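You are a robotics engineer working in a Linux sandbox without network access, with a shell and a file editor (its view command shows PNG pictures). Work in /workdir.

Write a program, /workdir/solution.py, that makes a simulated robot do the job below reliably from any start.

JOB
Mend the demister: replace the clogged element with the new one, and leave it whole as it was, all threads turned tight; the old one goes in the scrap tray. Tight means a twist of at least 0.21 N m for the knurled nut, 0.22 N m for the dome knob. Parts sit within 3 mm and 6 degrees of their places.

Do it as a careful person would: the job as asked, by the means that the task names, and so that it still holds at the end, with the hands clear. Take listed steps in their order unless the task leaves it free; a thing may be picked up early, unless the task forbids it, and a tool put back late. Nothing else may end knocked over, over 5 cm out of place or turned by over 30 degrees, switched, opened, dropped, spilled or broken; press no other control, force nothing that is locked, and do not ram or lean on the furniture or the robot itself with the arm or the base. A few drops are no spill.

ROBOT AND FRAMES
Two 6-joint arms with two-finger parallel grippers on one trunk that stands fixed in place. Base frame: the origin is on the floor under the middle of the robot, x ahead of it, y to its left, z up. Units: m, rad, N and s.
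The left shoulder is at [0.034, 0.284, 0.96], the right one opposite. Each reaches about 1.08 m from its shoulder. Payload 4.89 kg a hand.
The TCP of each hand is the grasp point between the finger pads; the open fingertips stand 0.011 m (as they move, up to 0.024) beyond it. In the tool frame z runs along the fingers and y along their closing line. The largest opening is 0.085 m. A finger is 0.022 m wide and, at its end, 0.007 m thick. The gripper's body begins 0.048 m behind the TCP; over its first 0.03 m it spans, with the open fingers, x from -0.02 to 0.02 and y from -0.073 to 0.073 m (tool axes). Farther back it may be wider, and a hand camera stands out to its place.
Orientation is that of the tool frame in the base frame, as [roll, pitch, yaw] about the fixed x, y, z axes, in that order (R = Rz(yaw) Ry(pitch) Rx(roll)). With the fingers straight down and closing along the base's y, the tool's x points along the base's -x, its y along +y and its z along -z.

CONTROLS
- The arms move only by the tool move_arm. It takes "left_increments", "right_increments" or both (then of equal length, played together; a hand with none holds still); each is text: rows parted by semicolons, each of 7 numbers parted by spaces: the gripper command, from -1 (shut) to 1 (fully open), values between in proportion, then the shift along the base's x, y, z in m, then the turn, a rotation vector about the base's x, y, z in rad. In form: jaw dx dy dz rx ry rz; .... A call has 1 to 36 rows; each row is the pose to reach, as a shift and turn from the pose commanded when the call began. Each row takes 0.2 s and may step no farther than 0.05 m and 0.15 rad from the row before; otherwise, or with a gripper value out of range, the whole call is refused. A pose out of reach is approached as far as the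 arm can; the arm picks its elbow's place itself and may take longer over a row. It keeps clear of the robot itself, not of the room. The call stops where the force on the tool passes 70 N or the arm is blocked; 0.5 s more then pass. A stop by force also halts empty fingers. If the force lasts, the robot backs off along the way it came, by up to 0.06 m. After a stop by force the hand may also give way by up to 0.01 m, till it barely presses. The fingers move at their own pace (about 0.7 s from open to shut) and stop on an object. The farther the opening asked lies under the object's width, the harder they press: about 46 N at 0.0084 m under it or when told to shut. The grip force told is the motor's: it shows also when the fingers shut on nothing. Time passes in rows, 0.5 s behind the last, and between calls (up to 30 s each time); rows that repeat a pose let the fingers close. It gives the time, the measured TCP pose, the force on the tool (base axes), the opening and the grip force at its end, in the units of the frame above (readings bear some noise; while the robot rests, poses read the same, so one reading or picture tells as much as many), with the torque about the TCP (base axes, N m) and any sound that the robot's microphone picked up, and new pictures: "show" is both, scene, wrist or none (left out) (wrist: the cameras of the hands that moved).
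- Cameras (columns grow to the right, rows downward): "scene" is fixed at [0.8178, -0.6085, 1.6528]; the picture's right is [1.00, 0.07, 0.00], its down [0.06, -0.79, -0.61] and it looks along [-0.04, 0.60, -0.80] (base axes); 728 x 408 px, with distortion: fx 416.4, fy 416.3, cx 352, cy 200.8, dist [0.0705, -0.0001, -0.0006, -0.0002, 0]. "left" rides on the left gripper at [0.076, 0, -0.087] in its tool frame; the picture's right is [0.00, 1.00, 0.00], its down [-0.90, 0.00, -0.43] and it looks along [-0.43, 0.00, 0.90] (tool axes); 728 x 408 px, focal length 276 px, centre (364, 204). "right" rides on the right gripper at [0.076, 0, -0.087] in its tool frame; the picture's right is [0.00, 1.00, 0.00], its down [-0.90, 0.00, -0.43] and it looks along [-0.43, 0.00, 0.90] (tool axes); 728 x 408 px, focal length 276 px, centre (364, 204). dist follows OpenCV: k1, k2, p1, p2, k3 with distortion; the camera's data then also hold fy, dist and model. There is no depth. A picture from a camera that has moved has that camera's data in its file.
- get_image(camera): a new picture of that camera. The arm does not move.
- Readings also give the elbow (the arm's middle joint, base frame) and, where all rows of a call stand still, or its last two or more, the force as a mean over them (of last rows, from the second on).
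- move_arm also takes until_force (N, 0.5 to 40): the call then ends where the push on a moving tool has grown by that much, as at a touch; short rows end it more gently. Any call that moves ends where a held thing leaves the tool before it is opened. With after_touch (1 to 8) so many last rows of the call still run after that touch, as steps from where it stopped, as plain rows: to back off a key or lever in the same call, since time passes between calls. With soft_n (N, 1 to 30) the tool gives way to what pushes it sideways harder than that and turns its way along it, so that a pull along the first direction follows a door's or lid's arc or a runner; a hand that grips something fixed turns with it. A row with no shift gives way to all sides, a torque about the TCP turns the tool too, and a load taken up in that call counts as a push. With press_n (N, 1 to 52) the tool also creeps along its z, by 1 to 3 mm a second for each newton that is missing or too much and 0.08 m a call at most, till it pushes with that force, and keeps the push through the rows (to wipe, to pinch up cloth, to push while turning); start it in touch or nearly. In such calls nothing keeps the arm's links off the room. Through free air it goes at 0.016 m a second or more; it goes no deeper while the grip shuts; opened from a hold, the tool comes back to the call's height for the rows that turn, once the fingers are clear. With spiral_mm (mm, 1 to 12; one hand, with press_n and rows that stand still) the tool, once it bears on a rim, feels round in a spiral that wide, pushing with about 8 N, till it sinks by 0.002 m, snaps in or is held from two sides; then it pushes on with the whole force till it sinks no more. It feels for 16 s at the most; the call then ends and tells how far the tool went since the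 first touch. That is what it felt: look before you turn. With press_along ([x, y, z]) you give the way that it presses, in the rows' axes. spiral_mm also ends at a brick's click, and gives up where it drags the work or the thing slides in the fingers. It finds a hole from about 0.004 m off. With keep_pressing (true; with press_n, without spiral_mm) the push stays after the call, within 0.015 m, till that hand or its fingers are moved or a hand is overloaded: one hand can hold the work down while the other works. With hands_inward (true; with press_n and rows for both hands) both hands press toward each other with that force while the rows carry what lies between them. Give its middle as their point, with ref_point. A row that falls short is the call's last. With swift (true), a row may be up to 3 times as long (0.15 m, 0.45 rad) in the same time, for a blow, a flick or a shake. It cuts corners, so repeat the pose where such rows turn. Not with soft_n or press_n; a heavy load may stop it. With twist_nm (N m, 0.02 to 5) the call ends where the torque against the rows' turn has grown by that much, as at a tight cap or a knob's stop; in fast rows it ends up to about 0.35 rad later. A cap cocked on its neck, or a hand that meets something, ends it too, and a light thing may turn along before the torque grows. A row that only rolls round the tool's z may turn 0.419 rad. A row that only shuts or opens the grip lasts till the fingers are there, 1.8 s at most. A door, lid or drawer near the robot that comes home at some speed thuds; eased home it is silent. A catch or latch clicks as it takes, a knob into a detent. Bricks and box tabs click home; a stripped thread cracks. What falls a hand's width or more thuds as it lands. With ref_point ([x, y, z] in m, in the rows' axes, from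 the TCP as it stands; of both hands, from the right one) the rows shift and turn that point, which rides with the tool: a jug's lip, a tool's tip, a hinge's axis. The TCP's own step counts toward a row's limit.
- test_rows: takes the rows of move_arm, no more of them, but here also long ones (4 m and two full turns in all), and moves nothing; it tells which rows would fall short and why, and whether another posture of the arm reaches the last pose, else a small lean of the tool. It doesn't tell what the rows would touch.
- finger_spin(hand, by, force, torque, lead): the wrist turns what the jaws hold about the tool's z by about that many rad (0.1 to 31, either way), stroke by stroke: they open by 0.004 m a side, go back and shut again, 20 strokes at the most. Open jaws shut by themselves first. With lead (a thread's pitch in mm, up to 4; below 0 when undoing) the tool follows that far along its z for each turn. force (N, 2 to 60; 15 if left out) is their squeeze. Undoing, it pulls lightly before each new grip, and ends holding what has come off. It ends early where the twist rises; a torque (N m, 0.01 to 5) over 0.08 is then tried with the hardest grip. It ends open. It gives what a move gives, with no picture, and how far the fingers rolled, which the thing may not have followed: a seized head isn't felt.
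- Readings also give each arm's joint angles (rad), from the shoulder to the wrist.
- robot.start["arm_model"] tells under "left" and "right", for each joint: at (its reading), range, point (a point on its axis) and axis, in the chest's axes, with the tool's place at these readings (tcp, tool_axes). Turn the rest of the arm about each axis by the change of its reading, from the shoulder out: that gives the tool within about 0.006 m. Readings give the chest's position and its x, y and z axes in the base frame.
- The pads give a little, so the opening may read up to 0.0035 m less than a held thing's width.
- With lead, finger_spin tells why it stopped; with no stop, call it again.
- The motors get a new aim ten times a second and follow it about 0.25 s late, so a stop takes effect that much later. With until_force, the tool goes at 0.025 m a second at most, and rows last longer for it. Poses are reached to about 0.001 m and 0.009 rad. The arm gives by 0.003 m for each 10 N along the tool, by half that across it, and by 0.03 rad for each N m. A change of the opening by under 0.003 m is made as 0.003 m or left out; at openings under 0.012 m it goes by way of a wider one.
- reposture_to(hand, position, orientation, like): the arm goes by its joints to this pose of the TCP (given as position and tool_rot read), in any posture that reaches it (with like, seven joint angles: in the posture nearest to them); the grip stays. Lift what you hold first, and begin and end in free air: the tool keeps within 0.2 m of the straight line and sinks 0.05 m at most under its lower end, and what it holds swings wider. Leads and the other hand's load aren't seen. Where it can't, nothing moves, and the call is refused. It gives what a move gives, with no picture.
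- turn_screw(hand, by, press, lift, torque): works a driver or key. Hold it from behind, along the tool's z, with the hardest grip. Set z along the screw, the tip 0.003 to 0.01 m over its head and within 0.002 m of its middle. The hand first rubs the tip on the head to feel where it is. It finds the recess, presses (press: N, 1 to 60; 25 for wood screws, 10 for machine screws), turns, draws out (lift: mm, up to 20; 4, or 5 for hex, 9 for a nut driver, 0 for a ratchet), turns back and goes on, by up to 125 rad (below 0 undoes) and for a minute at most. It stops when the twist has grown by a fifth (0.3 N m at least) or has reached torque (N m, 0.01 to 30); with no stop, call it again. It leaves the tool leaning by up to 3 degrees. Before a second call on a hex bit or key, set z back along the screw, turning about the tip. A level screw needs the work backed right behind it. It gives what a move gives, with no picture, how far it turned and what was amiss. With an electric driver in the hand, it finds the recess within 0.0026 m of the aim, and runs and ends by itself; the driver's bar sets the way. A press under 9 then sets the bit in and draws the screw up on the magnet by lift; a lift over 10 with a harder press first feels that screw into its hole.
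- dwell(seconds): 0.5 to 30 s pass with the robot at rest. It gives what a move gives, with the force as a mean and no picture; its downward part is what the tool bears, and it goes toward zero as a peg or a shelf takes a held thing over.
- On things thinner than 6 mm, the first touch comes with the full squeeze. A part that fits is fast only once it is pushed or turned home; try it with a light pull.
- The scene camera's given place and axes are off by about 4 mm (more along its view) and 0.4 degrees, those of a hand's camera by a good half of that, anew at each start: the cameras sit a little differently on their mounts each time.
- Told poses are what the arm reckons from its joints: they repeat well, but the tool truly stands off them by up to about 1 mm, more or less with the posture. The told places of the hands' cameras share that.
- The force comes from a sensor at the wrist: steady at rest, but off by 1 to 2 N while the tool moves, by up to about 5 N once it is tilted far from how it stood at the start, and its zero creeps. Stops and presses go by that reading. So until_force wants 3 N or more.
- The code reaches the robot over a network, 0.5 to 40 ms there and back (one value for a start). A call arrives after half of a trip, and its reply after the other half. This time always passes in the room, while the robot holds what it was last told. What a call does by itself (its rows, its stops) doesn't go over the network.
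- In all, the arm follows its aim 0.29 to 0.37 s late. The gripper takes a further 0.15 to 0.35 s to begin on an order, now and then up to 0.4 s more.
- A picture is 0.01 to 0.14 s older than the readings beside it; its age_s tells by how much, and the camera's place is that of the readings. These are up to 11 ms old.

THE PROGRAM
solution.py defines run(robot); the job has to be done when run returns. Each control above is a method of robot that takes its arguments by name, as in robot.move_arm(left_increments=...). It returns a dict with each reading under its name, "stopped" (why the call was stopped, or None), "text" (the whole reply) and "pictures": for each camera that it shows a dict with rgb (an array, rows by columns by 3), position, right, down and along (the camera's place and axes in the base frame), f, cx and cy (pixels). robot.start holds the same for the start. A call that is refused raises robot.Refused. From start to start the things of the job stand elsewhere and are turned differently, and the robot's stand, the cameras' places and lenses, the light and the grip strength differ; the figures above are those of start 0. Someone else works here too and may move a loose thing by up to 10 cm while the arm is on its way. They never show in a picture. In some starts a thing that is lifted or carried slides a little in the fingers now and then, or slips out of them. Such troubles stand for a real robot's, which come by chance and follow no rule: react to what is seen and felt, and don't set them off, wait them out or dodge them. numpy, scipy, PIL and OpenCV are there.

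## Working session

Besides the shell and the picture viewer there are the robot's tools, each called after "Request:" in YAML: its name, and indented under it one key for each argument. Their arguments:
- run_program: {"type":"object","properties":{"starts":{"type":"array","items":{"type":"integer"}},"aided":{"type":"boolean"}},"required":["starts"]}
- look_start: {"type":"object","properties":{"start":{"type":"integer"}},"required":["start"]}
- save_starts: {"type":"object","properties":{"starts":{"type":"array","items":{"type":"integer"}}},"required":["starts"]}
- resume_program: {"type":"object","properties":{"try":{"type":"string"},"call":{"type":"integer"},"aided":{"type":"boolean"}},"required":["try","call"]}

Start 0 reads:
time_s: 0.0
left_position: [0.5699, 0.1869, 1.1467]
left_tool_rot: [3.141, 0.0, -3.141]
left_wrist_force: [0.0, 0.0, 0.0]
left_torque: [0.0, 0.0, 0.0]
left_gripper_width: 0.0851
left_finger_force: 0.0
left_joint angles: [0.187, 0.124, 0.0, 1.429, 1.553, 1.571, 0.187]
left_elbow: [0.1101, 0.4029, 1.3821]
right_position: [0.5624, -0.3491, 1.0788]
right_tool_rot: [3.14, 0.001, -3.141]
right_wrist_force: [0.0, 0.0, 0.0]
right_torque: [0.0, 0.0, 0.0]
right_gripper_width: 0.0851
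right_finger_force: 0.1
right_joint angles: [-0.127, 0.005, 0.0, 1.73, 1.737, 1.569, -0.127]
right_elbow: [0.0629, -0.413, 1.3849]
chest position: [0.0001, -0.0001, 0.96]
chest axes: [[1.0, -0.0002, 0.0], [0.0002, 1.0, 0.0], [0.0, 0.0, 1.0]]
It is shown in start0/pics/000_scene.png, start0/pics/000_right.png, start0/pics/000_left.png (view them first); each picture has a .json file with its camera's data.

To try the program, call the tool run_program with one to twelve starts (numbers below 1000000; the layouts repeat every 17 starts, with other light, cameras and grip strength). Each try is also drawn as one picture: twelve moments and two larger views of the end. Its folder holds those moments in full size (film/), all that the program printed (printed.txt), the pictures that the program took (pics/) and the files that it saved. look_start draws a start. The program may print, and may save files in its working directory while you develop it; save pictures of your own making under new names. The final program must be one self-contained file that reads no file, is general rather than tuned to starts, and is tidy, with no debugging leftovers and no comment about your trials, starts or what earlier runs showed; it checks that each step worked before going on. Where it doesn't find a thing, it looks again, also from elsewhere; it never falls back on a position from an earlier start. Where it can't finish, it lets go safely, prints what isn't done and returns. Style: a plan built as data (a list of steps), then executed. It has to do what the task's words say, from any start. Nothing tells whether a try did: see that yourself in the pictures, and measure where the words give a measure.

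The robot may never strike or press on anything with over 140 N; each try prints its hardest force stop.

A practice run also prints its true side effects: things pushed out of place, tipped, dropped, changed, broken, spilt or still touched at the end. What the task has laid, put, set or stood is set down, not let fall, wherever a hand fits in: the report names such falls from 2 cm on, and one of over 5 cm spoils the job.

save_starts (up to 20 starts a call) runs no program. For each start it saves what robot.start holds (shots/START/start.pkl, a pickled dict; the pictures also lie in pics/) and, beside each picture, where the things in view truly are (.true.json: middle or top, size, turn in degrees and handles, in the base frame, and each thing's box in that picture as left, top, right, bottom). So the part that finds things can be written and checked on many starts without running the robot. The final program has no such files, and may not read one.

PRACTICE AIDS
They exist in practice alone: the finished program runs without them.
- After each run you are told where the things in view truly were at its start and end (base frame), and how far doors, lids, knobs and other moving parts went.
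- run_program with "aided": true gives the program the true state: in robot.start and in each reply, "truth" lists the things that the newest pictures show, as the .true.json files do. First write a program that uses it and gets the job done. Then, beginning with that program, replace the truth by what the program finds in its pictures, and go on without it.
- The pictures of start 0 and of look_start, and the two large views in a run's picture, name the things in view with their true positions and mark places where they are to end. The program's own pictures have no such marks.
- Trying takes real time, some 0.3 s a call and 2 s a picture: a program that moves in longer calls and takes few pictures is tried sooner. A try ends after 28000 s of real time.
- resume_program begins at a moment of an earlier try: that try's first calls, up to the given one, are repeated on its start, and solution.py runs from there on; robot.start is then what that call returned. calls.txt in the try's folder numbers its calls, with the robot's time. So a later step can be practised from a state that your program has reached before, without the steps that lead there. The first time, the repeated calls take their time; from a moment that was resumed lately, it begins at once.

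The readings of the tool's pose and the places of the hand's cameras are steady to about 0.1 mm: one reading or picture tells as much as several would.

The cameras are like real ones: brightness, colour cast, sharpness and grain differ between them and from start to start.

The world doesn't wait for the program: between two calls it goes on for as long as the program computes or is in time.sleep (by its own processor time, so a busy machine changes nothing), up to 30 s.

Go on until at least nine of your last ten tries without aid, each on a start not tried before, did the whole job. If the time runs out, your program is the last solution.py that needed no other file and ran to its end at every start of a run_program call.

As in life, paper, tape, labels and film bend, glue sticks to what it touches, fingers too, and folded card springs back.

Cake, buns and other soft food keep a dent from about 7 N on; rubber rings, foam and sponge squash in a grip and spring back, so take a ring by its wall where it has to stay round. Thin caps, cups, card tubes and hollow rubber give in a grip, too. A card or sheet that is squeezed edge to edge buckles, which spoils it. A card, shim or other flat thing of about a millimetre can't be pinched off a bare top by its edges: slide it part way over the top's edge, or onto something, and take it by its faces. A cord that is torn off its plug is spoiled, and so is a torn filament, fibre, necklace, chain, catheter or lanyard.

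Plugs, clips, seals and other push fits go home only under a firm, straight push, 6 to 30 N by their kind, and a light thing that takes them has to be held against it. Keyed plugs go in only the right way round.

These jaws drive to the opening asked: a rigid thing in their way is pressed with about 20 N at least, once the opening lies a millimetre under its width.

```bash
cd /workdir; ls -laR . | head -50; for f in start0/pics/*.json; do echo $f; cat $f; echo; done; nproc; free -g; python3 -c "import cv2, scipy, numpy; print(cv2.__version__, scipy.__version__, numpy.__version__)"
```

```text
.:
total 16
drwxr-xr-x  4 agent agent 4096 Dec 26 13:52 .
drwxr-xr-x 22 root  root  4096 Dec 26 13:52 ..
drwxr-xr-x  2 agent agent 4096 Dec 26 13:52 pics
drwxr-xr-x  3 agent agent 4096 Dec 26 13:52 start0

./pics:
total 8
drwxr-xr-x 2 agent agent 4096 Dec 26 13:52 .
drwxr-xr-x 4 agent agent 4096 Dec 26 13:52 ..

./start0:
total 12
drwxr-xr-x 3 agent agent 4096 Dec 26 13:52 .
drwxr-xr-x 4 agent agent 4096 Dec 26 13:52 ..
drwxr-xr-x 2 agent agent 4096 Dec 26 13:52 pics

./start0/pics:
total 1268
drwxr-xr-x 2 agent agent   4096 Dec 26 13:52 .
drwxr-xr-x 3 agent agent   4096 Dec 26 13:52 ..
-rw-r--r-- 1 agent agent    197 Jan  1  1970 000_left.json
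-rw-r--r-- 1 agent agent 437160 Jan  1  1970 000_left.png
-rw-r--r-- 1 agent agent    194 Jan  1  1970 000_right.json
-rw-r--r-- 1 agent agent 405453 Jan  1  1970 000_right.png
-rw-r--r-- 1 agent agent    278 Jan  1  1970 000_scene.json
-rw-r--r-- 1 agent agent 430923 Jan  1  1970 000_scene.png
start0/pics/000_left.json
{"position": [0.4954, 0.1858, 1.2341], "right": [0.0011, 1.0, -0.0012], "down": [0.9028, -0.0005, 0.4302], "along": [0.4302, -0.0016, -0.9028], "f": 275.8, "cx": 364.0, "cy": 204.0, "age_s": 0.026}
start0/pics/000_right.json
{"position": [0.4865, -0.3503, 1.1645], "right": [0.0001, 1.0, 0.0002], "down": [0.902, -0.0001, 0.4315], "along": [0.4315, 0.0001, -0.902], "f": 275.8, "cx": 364.0, "cy": 204.0, "age_s": 0.033}
start0/pics/000_scene.json
{"position": [0.8178, -0.6085, 1.6528], "right": [0.9973, 0.0734, 0.0], "down": [0.0584, -0.7931, -0.6063], "along": [-0.0445, 0.6047, -0.7952], "f": 416.4, "cx": 352.0, "cy": 200.8, "fy": 416.3, "dist": [0.0705, -0.0001, -0.0006, -0.0002, 0], "model": "radial", "age_s": 0.089}
2
               total        used        free      shared  buff/cache   available
Mem:               3           0           3           0           0           3
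Swap:              0           0           0
4.12.0 1.16.1 2.3.5
```

View /workdir/start0/pics/000_scene.png

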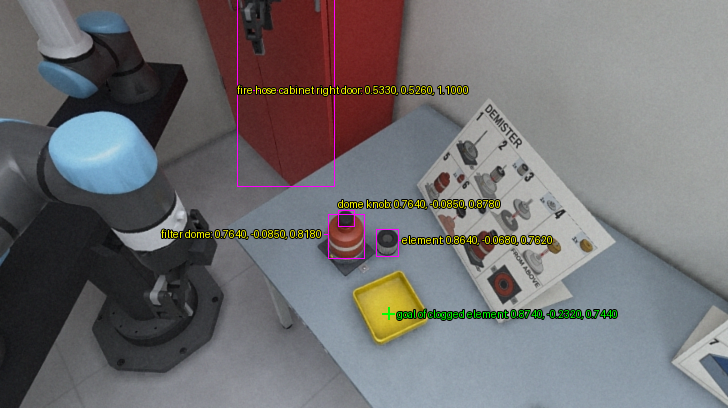

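View /workdir/start0/pics/000_right.png

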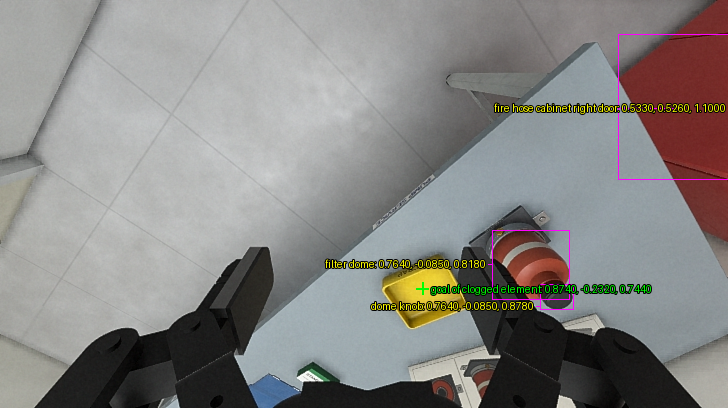

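View /workdir/start0/pics/000_left.png

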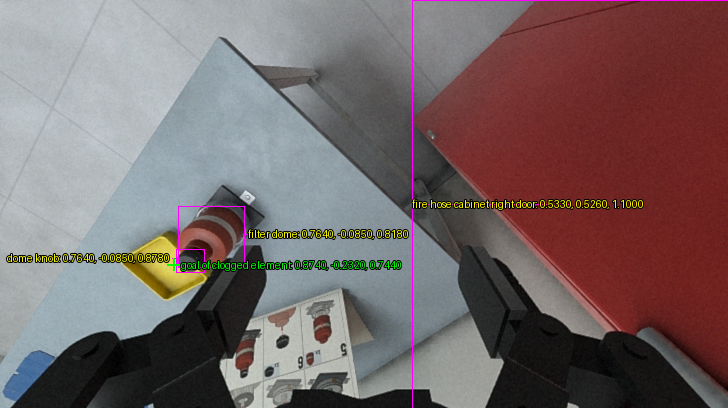

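Request:
save_starts:
  starts: [0,1,2,3,4,5,6,7,8,9,10,11,12,13,14,15,16]

```text
shots/0: start.pkl, pics/000_scene.true.json, pics/000_right.true.json, pics/000_left.true.json
shots/1: start.pkl, pics/000_scene.true.json, pics/000_right.true.json, pics/000_left.true.json
shots/2: start.pkl, pics/000_scene.true.json, pics/000_right.true.json, pics/000_left.true.json
shots/3: start.pkl, pics/000_scene.true.json, pics/000_right.true.json, pics/000_left.true.json
shots/4: start.pkl, pics/000_scene.true.json, pics/000_right.true.json, pics/000_left.true.json
shots/5: start.pkl, pics/000_scene.true.json, pics/000_right.true.json, pics/000_left.true.json
shots/6: start.pkl, pics/000_scene.true.json, pics/000_right.true.json, pics/000_left.true.json
shots/7: start.pkl, pics/000_scene.true.json, pics/000_right.true.json, pics/000_left.true.json
shots/8: start.pkl, pics/000_scene.true.json, pics/000_right.true.json, pics/000_left.true.json
shots/9: start.pkl, pics/000_scene.true.json, pics/000_right.true.json, pics/000_left.true.json
shots/10: start.pkl, pics/000_scene.true.json, pics/000_right.true.json, pics/000_left.true.json
shots/11: start.pkl, pics/000_scene.true.json, pics/000_right.true.json, pics/000_left.true.json
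shots/12: start.pkl, pics/000_scene.true.json, pics/000_right.true.json, pics/000_left.true.json
shots/13: start.pkl, pics/000_scene.true.json, pics/000_right.true.json, pics/000_left.true.json
shots/14: start.pkl, pics/000_scene.true.json, pics/000_right.true.json, pics/000_left.true.json
shots/15: start.pkl, pics/000_scene.true.json, pics/000_right.true.json, pics/000_left.true.json
shots/16: start.pkl, pics/000_scene.true.json, pics/000_right.true.json, pics/000_left.true.json
```

```bash
cd /workdir; ls shots/0 shots/0/pics; cat shots/0/pics/000_scene.true.json; echo; cat shots/0/pics/000_left.true.json; python3 -c "
import pickle
d=pickle.load(open('shots/0/start.pkl','rb'))
for k,v in d.items():
    if k=='pictures':
        for c,p in v.items(): print(c,{a:(b if a!='rgb' else b.shape) for a,b in p.items()})
    else: print(k,':',v)
"
```

```text
shots/0:
pics
start.pkl

shots/0/pics:
000_left.json
000_left.png
000_left.true.json
000_right.json
000_right.png
000_right.true.json
000_scene.json
000_scene.png
000_scene.true.json
{"time_s": 0.0, "things": [{"name": "element", "centre": [0.864, -0.068, 0.762], "size": [0.052, 0.052, 0.044], "yaw": 41.0, "tilt": 0, "foot_top_z": [0.74, 0.784], "box": [376, 229, 398, 256]}, {"name": "filter dome", "centre": [0.764, -0.085, 0.818], "size": [0.084, 0.084, 0.1], "yaw": -45.0, "tilt": 0, "foot_top_z": [0.768, 0.868], "box": [328, 214, 364, 258]}, {"name": "dome knob", "centre": [0.764, -0.085, 0.878], "size": [0.036, 0.036, 0.021], "yaw": -45.0, "tilt": 0, "foot_top_z": [0.868, 0.889], "box": [338, 210, 354, 226]}, {"name": "scrap tray", "top": [0.874, -0.232, 0.744], "size": [0.116, 0.116], "yaw": -60.0}, {"name": "fire hose cabinet right door", "centre": [0.533, 0.526, 1.1], "handles": [[0.388, 0.613, 1.0]], "moves": "turns",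 "axis": [0.0, 0.0, 1.0], "pivot": [0.667, 0.38, 0.0], "now": 0.0, "shut_open": [0.0, 100.0], "box": [237, -9, 334, 186]}]}
{"time_s": 0.0, "things": [{"name": "element", "centre": [0.864, -0.068, 0.762], "size": [0.052, 0.052, 0.044], "yaw": 41.0, "tilt": 0, "foot_top_z": [0.74, 0.784]}, {"name": "filter dome", "centre": [0.764, -0.085, 0.818], "size": [0.084, 0.084, 0.1], "yaw": -45.0, "tilt": 0, "foot_top_z": [0.768, 0.868], "box": [178, 206, 244, 267]}, {"name": "dome knob", "centre": [0.764, -0.085, 0.878], "size": [0.036, 0.036, 0.021], "yaw": -45.0, "tilt": 0, "foot_top_z": [0.868, 0.889], "box": [176, 249, 204, 272]}, {"name": "scrap tray", "top": [0.874, -0.232, 0.744], "size": [0.116, 0.116], "yaw": -60.0}, {"name": "fire hose cabinet right door", "centre": [0.533, 0.526, 1.1], "handles": [[0.388, 0.613, 1.0]], "moves": "turns", "axis": [0.0, 0.0, 1.0], "pivot": [0.667, 0.38, 0.0], "now": 0.0, "shut_open": [0.0, 100.0], "box": [412, 0, 728, 408]}]}stopped : None
text : time_s: 0.0
left_position: [0.5699, 0.1869, 1.1467]
left_tool_rot: [3.141, 0.0, -3.141]
left_wrist_force: [0.0, 0.0, 0.0]
left_torque: [0.0, 0.0, 0.0]
left_gripper_width: 0.0851
left_finger_force: 0.0
left_joint angles: [0.187, 0.124, 0.0, 1.429, 1.553, 1.571, 0.187]
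left_elbow: [0.1101, 0.4029, 1.3821]
right_position: [0.5624, -0.3491, 1.0788]
right_tool_rot: [3.14, 0.001, -3.141]
right_wrist_force: [0.0, 0.0, 0.0]
right_torque: [0.0, 0.0, 0.0]
right_gripper_width: 0.0851
right_finger_force: 0.1
right_joint angles: [-0.127, 0.005, 0.0, 1.73, 1.737, 1.569, -0.127]
right_elbow: [0.0629, -0.413, 1.3849]
chest position: [0.0001, -0.0001, 0.96]
chest axes: [[1.0, -0.0002, 0.0], [0.0002, 1.0, 0.0], [0.0, 0.0, 1.0]]
time_s : 0.0
left_position : [0.5699, 0.1869, 1.1467]
left_tool_rot : [3.141, 0.0, -3.141]
left_wrist_force : [0.0, 0.0, 0.0]
left_torque : [0.0, 0.0, 0.0]
left_gripper_width : 0.0851
left_finger_force : 0.0
left_joint angles : [0.187, 0.124, 0.0, 1.429, 1.553, 1.571, 0.187]
left_elbow : [0.1101, 0.4029, 1.3821]
right_position : [0.5624, -0.3491, 1.0788]
right_tool_rot : [3.14, 0.001, -3.141]
right_wrist_force : [0.0, 0.0, 0.0]
right_torque : [0.0, 0.0, 0.0]
right_gripper_width : 0.0851
right_finger_force : 0.1
right_joint angles : [-0.127, 0.005, 0.0, 1.73, 1.737, 1.569, -0.127]
right_elbow : [0.0629, -0.413, 1.3849]
chest position : [0.0001, -0.0001, 0.96]
chest axes : [[1.0, -0.0002, 0.0], [0.0002, 1.0, 0.0], [0.0, 0.0, 1.0]]
scene {'position': array([ 0.8178, -0.6085,  1.6528]), 'right': array([0.9973, 0.0734, 0.    ]), 'down': array([ 0.0584, -0.7931, -0.6063]), 'along': array([-0.0445,  0.6047, -0.7952]), 'f': 416.4, 'cx': 352.0, 'cy': 200.8, 'fy': 416.3, 'dist': array([ 0.0705, -0.0001, -0.0006, -0.0002,  0.    ]), 'model': 'radial', 'age_s': 0.089, 'rgb': (408, 728, 3)}
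right {'position': array([ 0.4865, -0.3503,  1.1645]), 'right': array([1.e-04, 1.e+00, 2.e-04]), 'down': array([ 9.020e-01, -1.000e-04,  4.315e-01]), 'along': array([ 4.315e-01,  1.000e-04, -9.020e-01]), 'f': 275.8, 'cx': 364.0, 'cy': 204.0, 'age_s': 0.033, 'rgb': (408, 728, 3)}
left {'position': array([0.4954, 0.1858, 1.2341]), 'right': array([ 0.0011,  1.    , -0.0012]), 'down': array([ 9.028e-01, -5.000e-04,  4.302e-01]), 'along': array([ 0.4302, -0.0016, -0.9028]), 'f': 275.8, 'cx': 364.0, 'cy': 204.0, 'age_s': 0.026, 'rgb': (408, 728, 3)}
arm_model : {'left': {'at': [0.1871, 0.12374, 0.0, 1.42942, 1.55264, 1.57027, 0.18675], 'range': [[-2.96706, 2.96706], [-1.65806, 1.95477], [0.0, 0.0], [0.03491, 2.86234], [-1.15192, 4.76475], [-2.96706, 2.96706], [-3.05433, 3.05433]], 'point': [[0.06, 0.42, 0.0], [0.0343, 0.2844, 0.0], [0.0343, 0.2844, 0.0], [0.1102, 0.4034, 0.4218], [0.4953, 0.3305, 0.4287], [0.4717, 0.2057, 0.4287], [0.5699, 0.1871, 0.3287]], 'axis': [[0.0, 0.0, -1.0], [0.186, 0.9826, 0.0], [0.0, 0.0, 0.0], [0.186, 0.9826, 0.0], [-0.186, -0.9826, 0.0], [0.9826, -0.186, -0.0004], [0.0004, 0.0004, 1.0]], 'slides': [False, False, False, False, False, False, False], 'tcp': [0.5698, 0.187, 0.1866], 'tool_axes': [[-1.0, 0.0003, 0.0004], [0.0003, 1.0, -0.0004], [-0.0004, -0.0004, -1.0]]}, 'right': {'at': [-0.12723, 0.00593, 0.0, 1.72962, 1.7366, 1.5694, -0.12758], 'range': [[-2.96706, 2.96706], [-1.65806, 1.95477], [0.0, 0.0], [0.03491, 2.86234], [-1.15192, 4.76475], [-2.96706, 2.96706], [-3.05433, 3.05433]], 'point': [[0.06, -0.42, 0.0], [0.0775, -0.2831, 0.0], [0.0775, -0.2831, 0.0], [0.0634, -0.4134, 0.425], [0.4469, -0.4624, 0.3608], [0.463, -0.3364, 0.3608], [0.5624, -0.349, 0.2609]], 'axis': [[0.0, 0.0, 1.0], [0.1268, 0.9919, 0.0], [0.0, 0.0, 0.0], [0.1268, 0.9919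, 0.0], [-0.1268, -0.9919, 0.0], [-0.9919, 0.1268, -0.0011], [0.0013, 0.0012, -1.0]], 'slides': [False, False, False, False, False, False, False], 'tcp': [0.5625, -0.3488, 0.1188], 'tool_axes': [[-1.0, -0.0005, -0.0013], [-0.0005, 1.0, 0.0012], [0.0013, 0.0012, -1.0]]}}
```

```bash
cd /workdir; python3 -c "
import pickle,cv2,numpy as np
for part,rng in enumerate([range(0,6),range(6,12),range(12,17)]):
    ims=[]
    for s in rng:
        d=pickle.load(open(f'shots/{s}/start.pkl','rb'))
        im=d['pictures']['scene']['rgb'][:,:,::-1].copy()
        cv2.putText(im,str(s),(10,30),0,1,(0,255,0),2)
        ims.append(im)
    while len(ims)<6: ims.append(np.zeros_like(ims[0]))
    cv2.imwrite(f'pics/scenes{part}.png',np.vstack([np.hstack(ims[i:i+2]) for i in (0,2,4)]))
"
```

```text
(no output)
```

View /workdir/pics/scenes0.png

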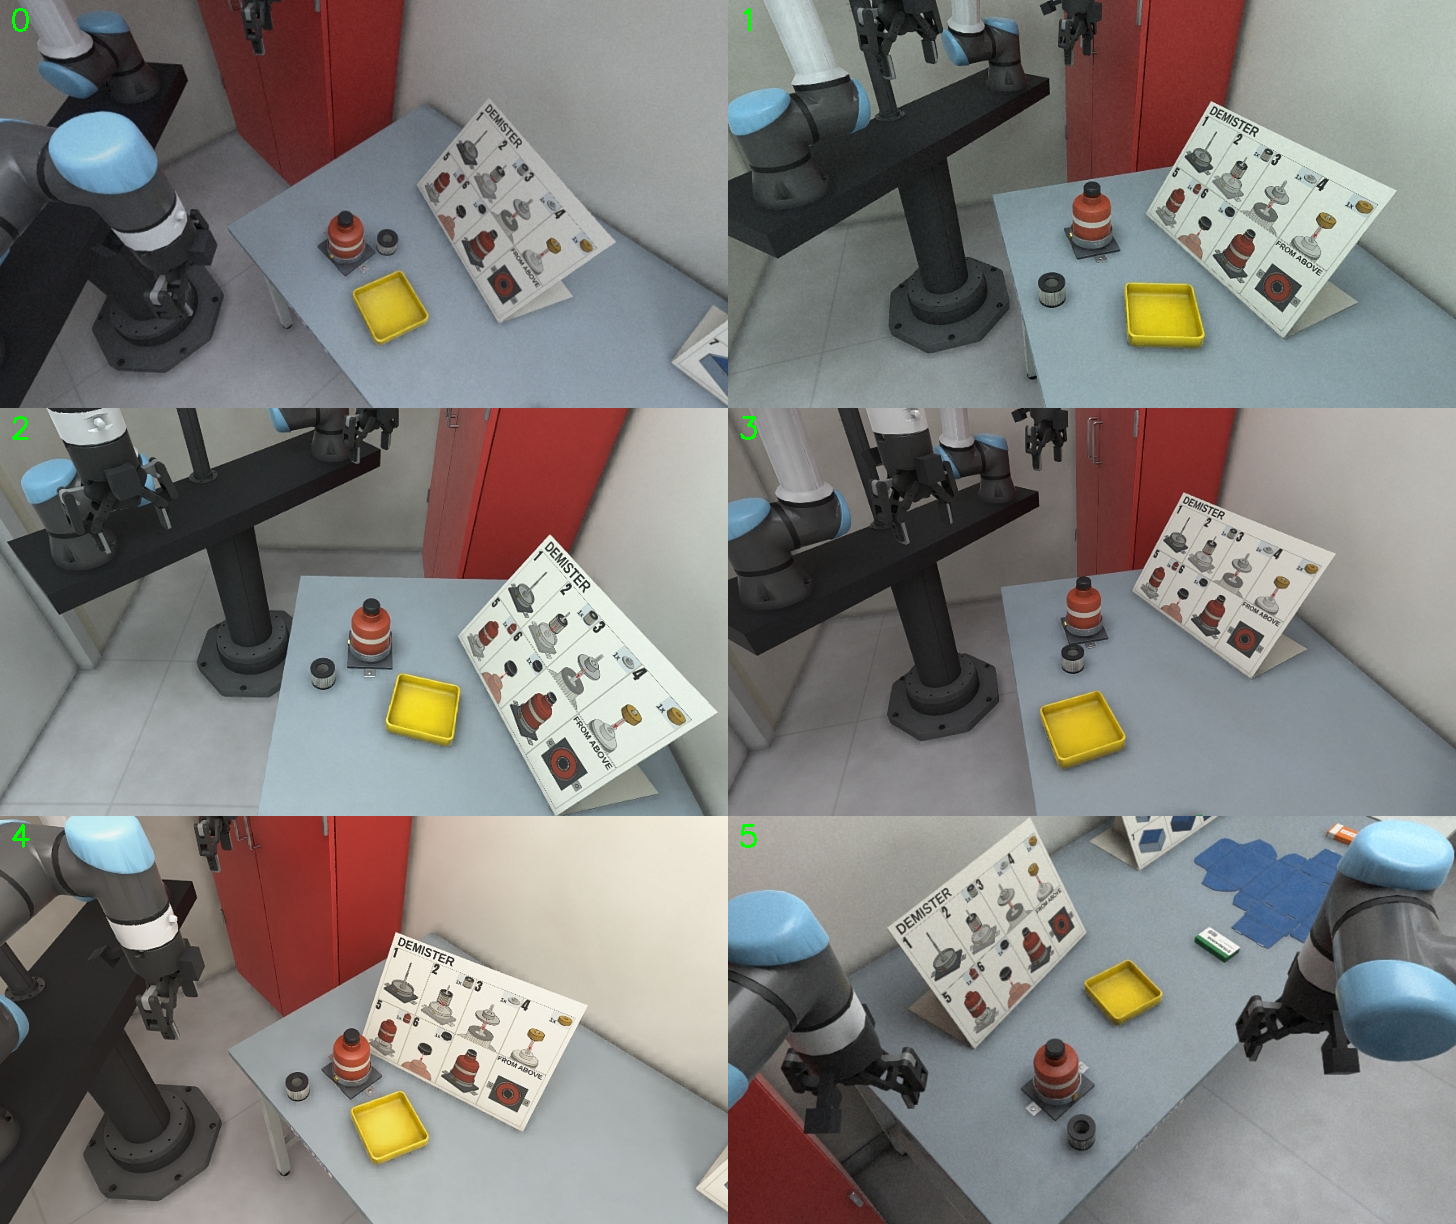

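View /workdir/pics/scenes1.png

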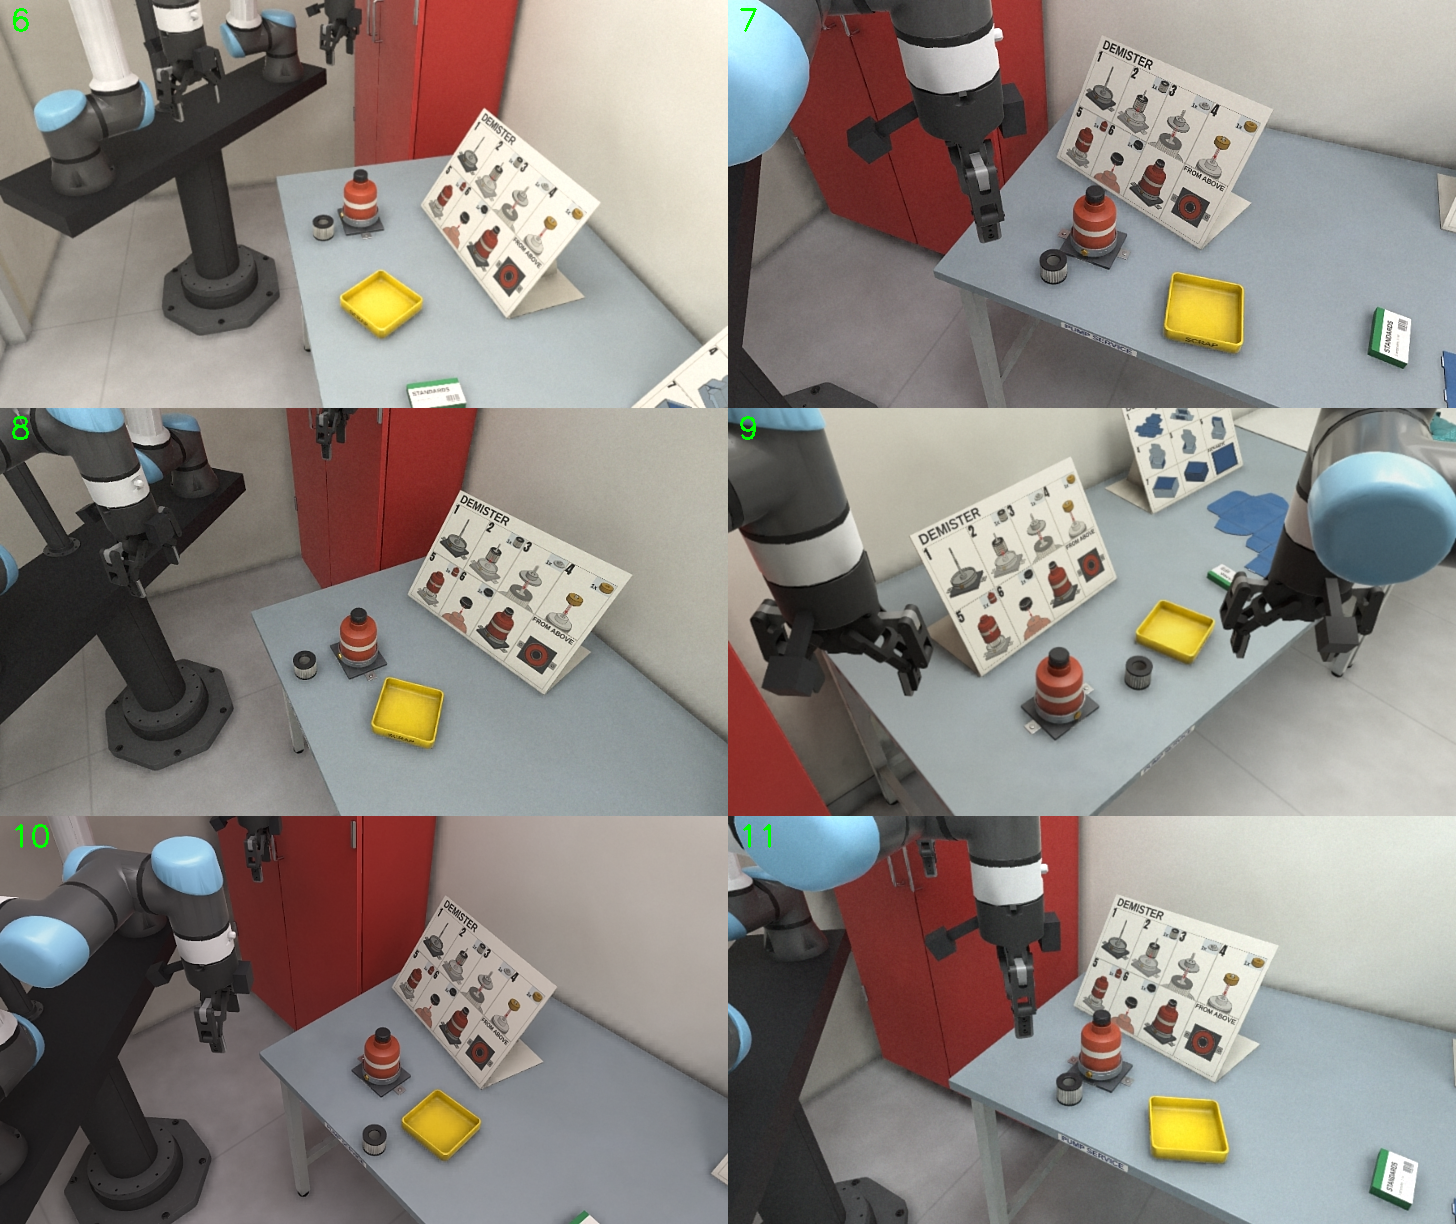

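View /workdir/pics/scenes2.png

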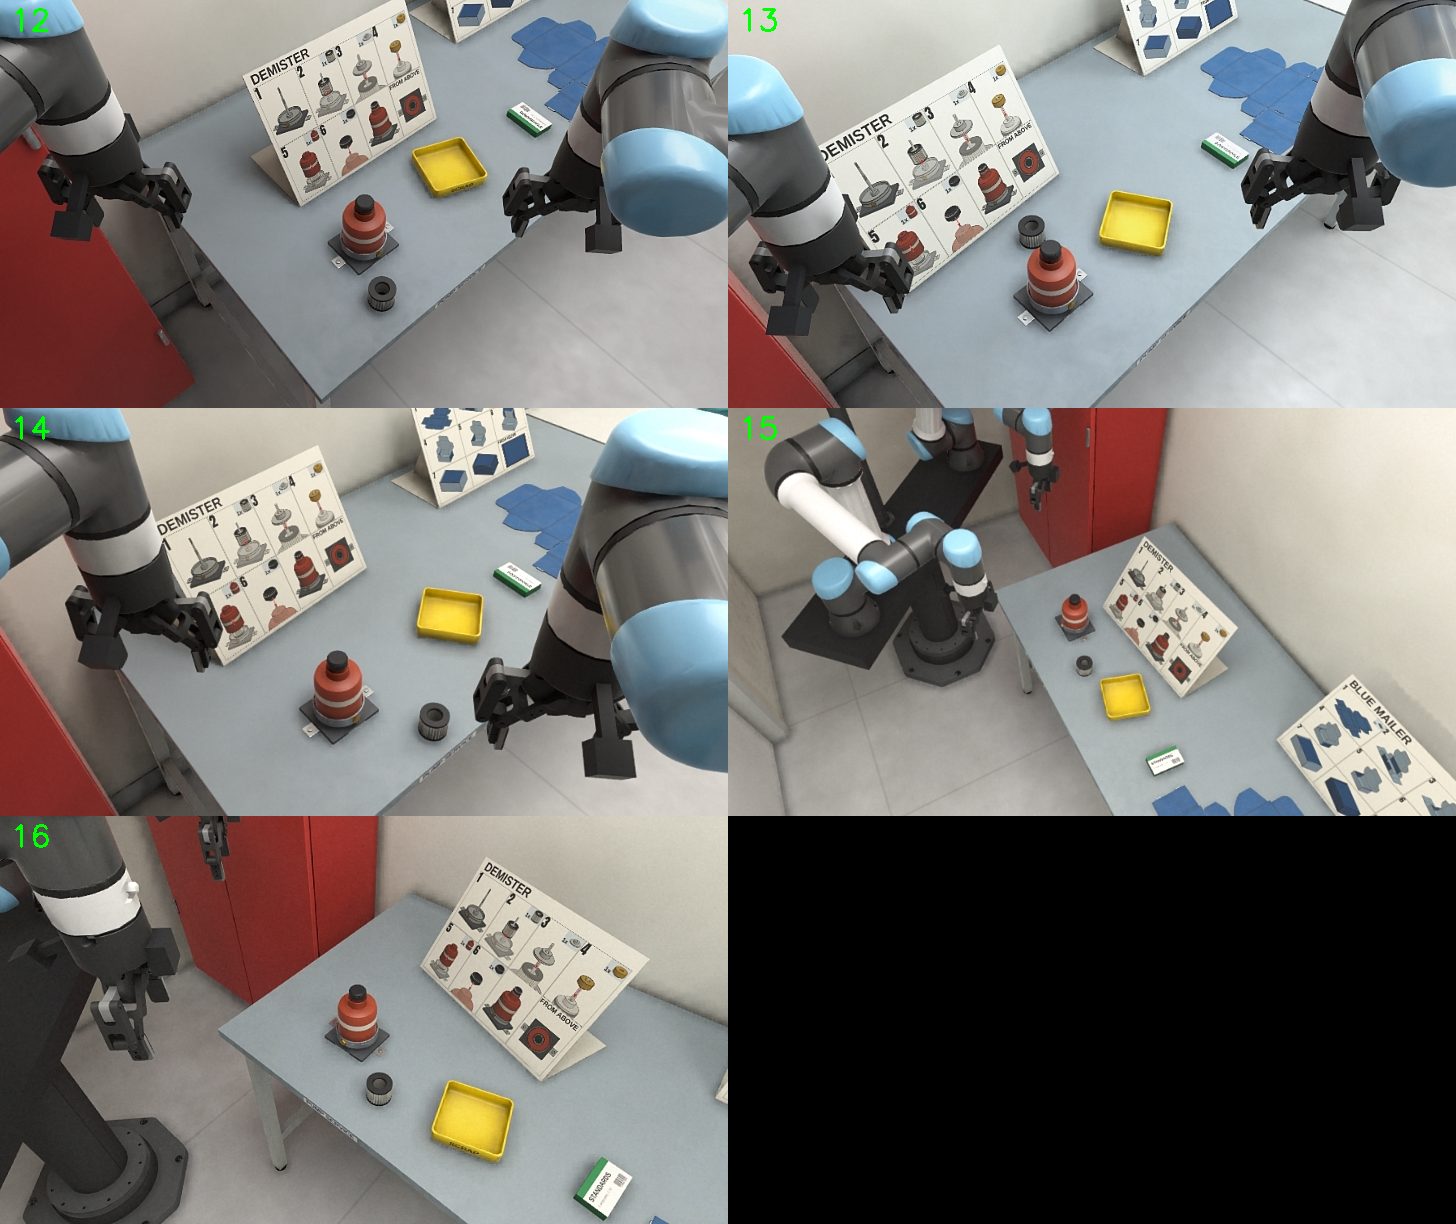

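```bash
cd /workdir; python3 -c "
import json,pickle
for s in range(17):
    T={}
    for c in ['scene','left','right']:
        for t in json.load(open(f'shots/{s}/pics/000_{c}.true.json'))['things']: T[t['name']]=t
    d=pickle.load(open(f'shots/{s}/start.pkl','rb'))
    print(s,'L',d['left_position'],'R',d['right_position'],'cam',d['pictures']['scene']['position'], d['chest position'])
    for n,t in T.items(): print('   ',n,t.get('centre',t.get('top')),t.get('size'),t.get('yaw'),t.get('foot_top_z'))
"
```

```text
0 L [0.5699, 0.1869, 1.1467] R [0.5624, -0.3491, 1.0788] cam [ 0.8178 -0.6085  1.6528] [0.0001, -0.0001, 0.96]
    element [0.864, -0.068, 0.762] [0.052, 0.052, 0.044] 41.0 [0.74, 0.784]
    filter dome [0.764, -0.085, 0.818] [0.084, 0.084, 0.1] -45.0 [0.768, 0.868]
    dome knob [0.764, -0.085, 0.878] [0.036, 0.036, 0.021] -45.0 [0.868, 0.889]
    scrap tray [0.874, -0.232, 0.744] [0.116, 0.116] -60.0 None
    fire hose cabinet right door [0.533, 0.526, 1.1] None None None
1 L [0.5566, 0.0658, 1.0667] R [0.4939, -0.3904, 1.1614] cam [ 1.098  -0.9221  1.3989] [0.0001, 0.0002, 0.9601]
    element [0.743, -0.385, 0.762] [0.052, 0.052, 0.044] -164.0 [0.74, 0.784]
    filter dome [0.728, -0.191, 0.818] [0.084, 0.084, 0.1] -45.0 [0.768, 0.868]
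    dome knob [0.728, -0.191, 0.878] [0.036, 0.036, 0.021] -45.0 [0.868, 0.889]
    scrap tray [0.947, -0.336, 0.744] [0.116, 0.116] -63.0 None
    fire hose cabinet right door [0.498, 0.42, 1.1] None None None
2 L [0.5481, 0.1172, 1.0752] R [0.5991, -0.4281, 1.1447] cam [ 1.26   -0.5913  1.5627] [0.0, 0.0001, 0.9601]
    element [0.755, -0.217, 0.762] [0.052, 0.052, 0.044] 129.0 [0.74, 0.784]
    filter dome [0.764, -0.085, 0.818] [0.084, 0.084, 0.1] -45.0 [0.768, 0.868]
    dome knob [0.764, -0.085, 0.878] [0.036, 0.036, 0.021] -45.0 [0.868, 0.889]
    scrap tray [0.955, -0.123, 0.744] [0.116, 0.116] -59.0 None
    fire hose cabinet right door [0.533, 0.526, 1.1] None None None
3 L [0.5541, 0.0859, 1.0882] R [0.6304, -0.3825, 1.1046] cam [ 1.1982 -0.8143  1.4001] [0.0, -0.0, 0.9599]
    element [0.813, -0.215, 0.762] [0.052, 0.052, 0.044] 21.0 [0.74, 0.784]
    filter dome [0.764, -0.085, 0.818] [0.084, 0.084, 0.1] -45.0 [0.768, 0.868]
    dome knob [0.764, -0.085, 0.878] [0.036, 0.036, 0.021] -45.0 [0.868, 0.889]
    scrap tray [0.926, -0.364, 0.744] [0.116, 0.116] -38.0 None
    fire hose cabinet right door [0.533, 0.526, 1.1] None None None
4 L [0.4659, 0.0902, 1.1528] R [0.51, -0.3258, 1.1159] cam [ 0.8184 -0.7953  1.6405] [-0.0001, -0.0001, 0.9601]
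    element [0.645, -0.217, 0.762] [0.052, 0.052, 0.044] 14.0 [0.74, 0.784]
    filter dome [0.764, -0.156, 0.818] [0.084, 0.084, 0.1] -45.0 [0.768, 0.868]
    dome knob [0.764, -0.156, 0.878] [0.036, 0.036, 0.021] -45.0 [0.868, 0.889]
    scrap tray [0.856, -0.298, 0.744] [0.116, 0.116] 117.0 None
    fire hose cabinet right door [0.533, 0.455, 1.1] None None None
5 L [0.5468, 0.1251, 1.0916] R [0.5928, -0.3896, 1.1225] cam [ 0.2131 -0.1287  1.6919] [-0.0001, -0.0, 0.96]
    element [0.657, -0.131, 0.762] [0.052, 0.052, 0.044] -56.0 [0.74, 0.784]
    filter dome [0.764, -0.085, 0.818] [0.084, 0.084, 0.1] -45.0 [0.768, 0.868]
    dome knob [0.764, -0.085, 0.878] [0.036, 0.036, 0.021] -45.0 [0.868, 0.889]
    scrap tray [1.0, -0.226, 0.744] [0.116, 0.116] 123.0 None
    fire hose cabinet right door [0.533, 0.526, 1.1] None None None
6 L [0.5578, 0.0555, 1.0918] R [0.5501, -0.4315, 1.1467] cam [ 1.3089 -1.0805  1.6122] [0.0, 0.0, 0.9601]
    element [0.681, -0.218, 0.762] [0.052, 0.052, 0.044] 124.0 [0.74, 0.784]
    filter dome [0.728, -0.12, 0.818] [0.084, 0.084, 0.1] -45.0 [0.768, 0.868]
    dome knob [0.728, -0.12, 0.878] [0.036, 0.036, 0.021] -45.0 [0.868, 0.889]
    scrap tray [0.925, -0.356, 0.744] [0.116, 0.116] -15.0 None
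    fire hose cabinet right door [0.498, 0.491, 1.1] None None None
7 L [0.5409, 0.1484, 1.1627] R [0.561, -0.368, 1.1615] cam [ 0.5202 -0.7688  1.5307] [0.0001, 0.0001, 0.9599]
    element [0.698, -0.164, 0.762] [0.052, 0.052, 0.044] -166.0 [0.74, 0.784]
    filter dome [0.799, -0.12, 0.818] [0.084, 0.084, 0.1] -45.0 [0.768, 0.868]
    dome knob [0.799, -0.12, 0.878] [0.036, 0.036, 0.021] -45.0 [0.868, 0.889]
    scrap tray [0.918, -0.348, 0.744] [0.116, 0.116] -35.0 None
    fire hose cabinet right door [0.568, 0.491, 1.1] None None None
8 L [0.6354, 0.2443, 1.1061] R [0.5012, -0.2518, 1.0742] cam [ 1.0059 -0.6822  1.5627] [-0.0001, -0.0001, 0.9601]
    element [0.699, -0.133, 0.762] [0.052, 0.052, 0.044] 55.0 [0.74, 0.784]
    filter dome [0.799, -0.05, 0.818] [0.084, 0.084, 0.1] -45.0 [0.768, 0.868]
    dome knob [0.799, -0.05, 0.878] [0.036, 0.036, 0.021] -45.0 [0.868, 0.889]
    scrap tray [0.95, -0.168, 0.744] [0.116, 0.116] 2.0 None
    fire hose cabinet right door [0.569, 0.561, 1.1] None None None
9 L [0.4739, 0.0123, 1.1461] R [0.5547, -0.419, 1.1337] cam [ 0.1198 -0.2165  1.5732] [-0.0001, 0.0001, 0.9601]
    element [0.839, -0.303, 0.762] [0.052, 0.052, 0.044] -105.0 [0.74, 0.784]
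    filter dome [0.764, -0.156, 0.818] [0.084, 0.084, 0.1] -45.0 [0.768, 0.868]
    dome knob [0.764, -0.156, 0.878] [0.036, 0.036, 0.021] -45.0 [0.868, 0.889]
    scrap tray [0.967, -0.385, 0.744] [0.116, 0.116] -29.0 None
    fire hose cabinet right door [0.533, 0.455, 1.1] None None None
10 L [0.5406, 0.1491, 1.1634] R [0.5896, -0.368, 1.1691] cam [ 0.8401 -0.9634  1.7781] [-0.0, 0.0002, 0.9599]
    element [0.829, -0.29, 0.762] [0.052, 0.052, 0.044] 121.0 [0.74, 0.784]
    filter dome [0.834, -0.085, 0.818] [0.084, 0.084, 0.1] -45.0 [0.768, 0.868]
    dome knob [0.834, -0.085, 0.878] [0.036, 0.036, 0.021] -45.0 [0.868, 0.889]
    scrap tray [0.974, -0.232, 0.744] [0.116, 0.116] 139.0 None
    fire hose cabinet right door [0.604, 0.526, 1.1] None None None
11 L [0.4734, 0.0305, 1.1261] R [0.5774, -0.4695, 1.0786] cam [ 0.5287 -0.983   1.4043] [0.0, -0.0001, 0.9599]
    element [0.681, -0.291, 0.762] [0.052, 0.052, 0.044] 56.0 [0.74, 0.784]
    filter dome [0.764, -0.226, 0.818] [0.084, 0.084, 0.1] -45.0 [0.768, 0.868]
    dome knob [0.764, -0.226, 0.878] [0.036, 0.036, 0.021] -45.0 [0.868, 0.889]
    scrap tray [0.867, -0.434, 0.755] [0.13, 0.13, 0.03] -108.0 [0.74, 0.77]
    fire hose cabinet right door [0.533, 0.385, 1.1] None None None
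12 L [0.5418, 0.1402, 1.1582] R [0.5798, -0.3626, 1.1438] cam [ 0.1849 -0.1419  1.6899] [0.0, 0.0001, 0.9601]
    element [0.678, -0.164, 0.762] [0.052, 0.052, 0.044] 49.0 [0.74, 0.784]
    filter dome [0.799, -0.12, 0.818] [0.084, 0.084, 0.1] -45.0 [0.768, 0.868]
    dome knob [0.799, -0.12, 0.878] [0.036, 0.036, 0.021] -45.0 [0.868, 0.889]
    scrap tray [1.014, -0.297, 0.744] [0.116, 0.116] -64.0 None
    fire hose cabinet right door [0.568, 0.491, 1.1] None None None
13 L [0.5477, 0.1183, 1.0711] R [0.623, -0.3823, 1.1368] cam [ 0.2199 -0.1389  1.6076] [-0.0, -0.0, 0.9601]
    element [0.896, -0.037, 0.762] [0.052, 0.052, 0.044] -156.0 [0.74, 0.784]
    filter dome [0.764, -0.085, 0.818] [0.084, 0.084, 0.1] -45.0 [0.768, 0.868]
    dome knob [0.764, -0.085, 0.878] [0.036, 0.036, 0.021] -45.0 [0.868, 0.889]
    scrap tray [0.929, -0.245, 0.744] [0.116, 0.116] 77.0 None
    fire hose cabinet right door [0.533, 0.526, 1.1] None None None
14 L [0.5537, 0.0874, 1.112] R [0.4639, -0.3153, 1.1359] cam [ 0.1595 -0.1595  1.5749] [0.0, -0.0001, 0.9599]
    element [0.737, -0.256, 0.762] [0.052, 0.052, 0.044] -48.0 [0.74, 0.784]
    filter dome [0.764, -0.085, 0.818] [0.084, 0.084, 0.1] -45.0 [0.768, 0.868]
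    dome knob [0.764, -0.085, 0.878] [0.036, 0.036, 0.021] -45.0 [0.868, 0.889]
    scrap tray [1.016, -0.3, 0.744] [0.116, 0.116] -8.0 None
    fire hose cabinet right door [0.533, 0.526, 1.1] None None None
15 L [0.5605, 0.0053, 1.0892] R [0.5777, -0.5011, 1.1113] cam [ 1.0607 -1.1902  2.2504] [0.0, 0.0, 0.9599]
    element [0.811, -0.348, 0.762] [0.052, 0.052, 0.044] -167.0 [0.74, 0.784]
    filter dome [0.728, -0.191, 0.818] [0.084, 0.084, 0.1] -45.0 [0.768, 0.868]
    dome knob [0.728, -0.191, 0.878] [0.036, 0.036, 0.021] -45.0 [0.868, 0.889]
    scrap tray [0.958, -0.411, 0.744] [0.116, 0.116] -62.0 None
    fire hose cabinet right door [0.498, 0.42, 1.1] None None None
16 L [0.547, 0.1225, 1.0821] R [0.5298, -0.349, 1.1401] cam [ 0.7375 -0.7424  1.557 ] [0.0, -0.0, 0.9599]
    element [0.83, -0.208, 0.762] [0.052, 0.052, 0.044] 17.0 [0.74, 0.784]
    filter dome [0.799, -0.05, 0.818] [0.084, 0.084, 0.1] -45.0 [0.768, 0.868]
    dome knob [0.799, -0.05, 0.878] [0.036, 0.036, 0.021] -45.0 [0.868, 0.889]
    scrap tray [0.999, -0.286, 0.744] [0.116, 0.116] -27.0 None
    fire hose cabinet right door [0.569, 0.561, 1.1] None None None
```

```bash
cd /workdir; python3 -c "
import pickle,cv2,numpy as np
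d=pickle.load(open('shots/2/start.pkl','rb'))
im=d['pictures']['scene']['rgb'][:,:,::-1]
a=cv2.resize(im[120:408,290:728],None,fx=3.2,fy=3.2,interpolation=cv2.INTER_CUBIC)
cv2.imwrite('pics/z1.png',a)
d=pickle.load(open('shots/7/start.pkl','rb'))
im=d['pictures']['scene']['rgb'][:,:,::-1]
a=cv2.resize(im[20:360,280:580],None,fx=4,fy=4,interpolation=cv2.INTER_CUBIC)
cv2.imwrite('pics/z2.png',a)
"
```

```text
(no output)
```

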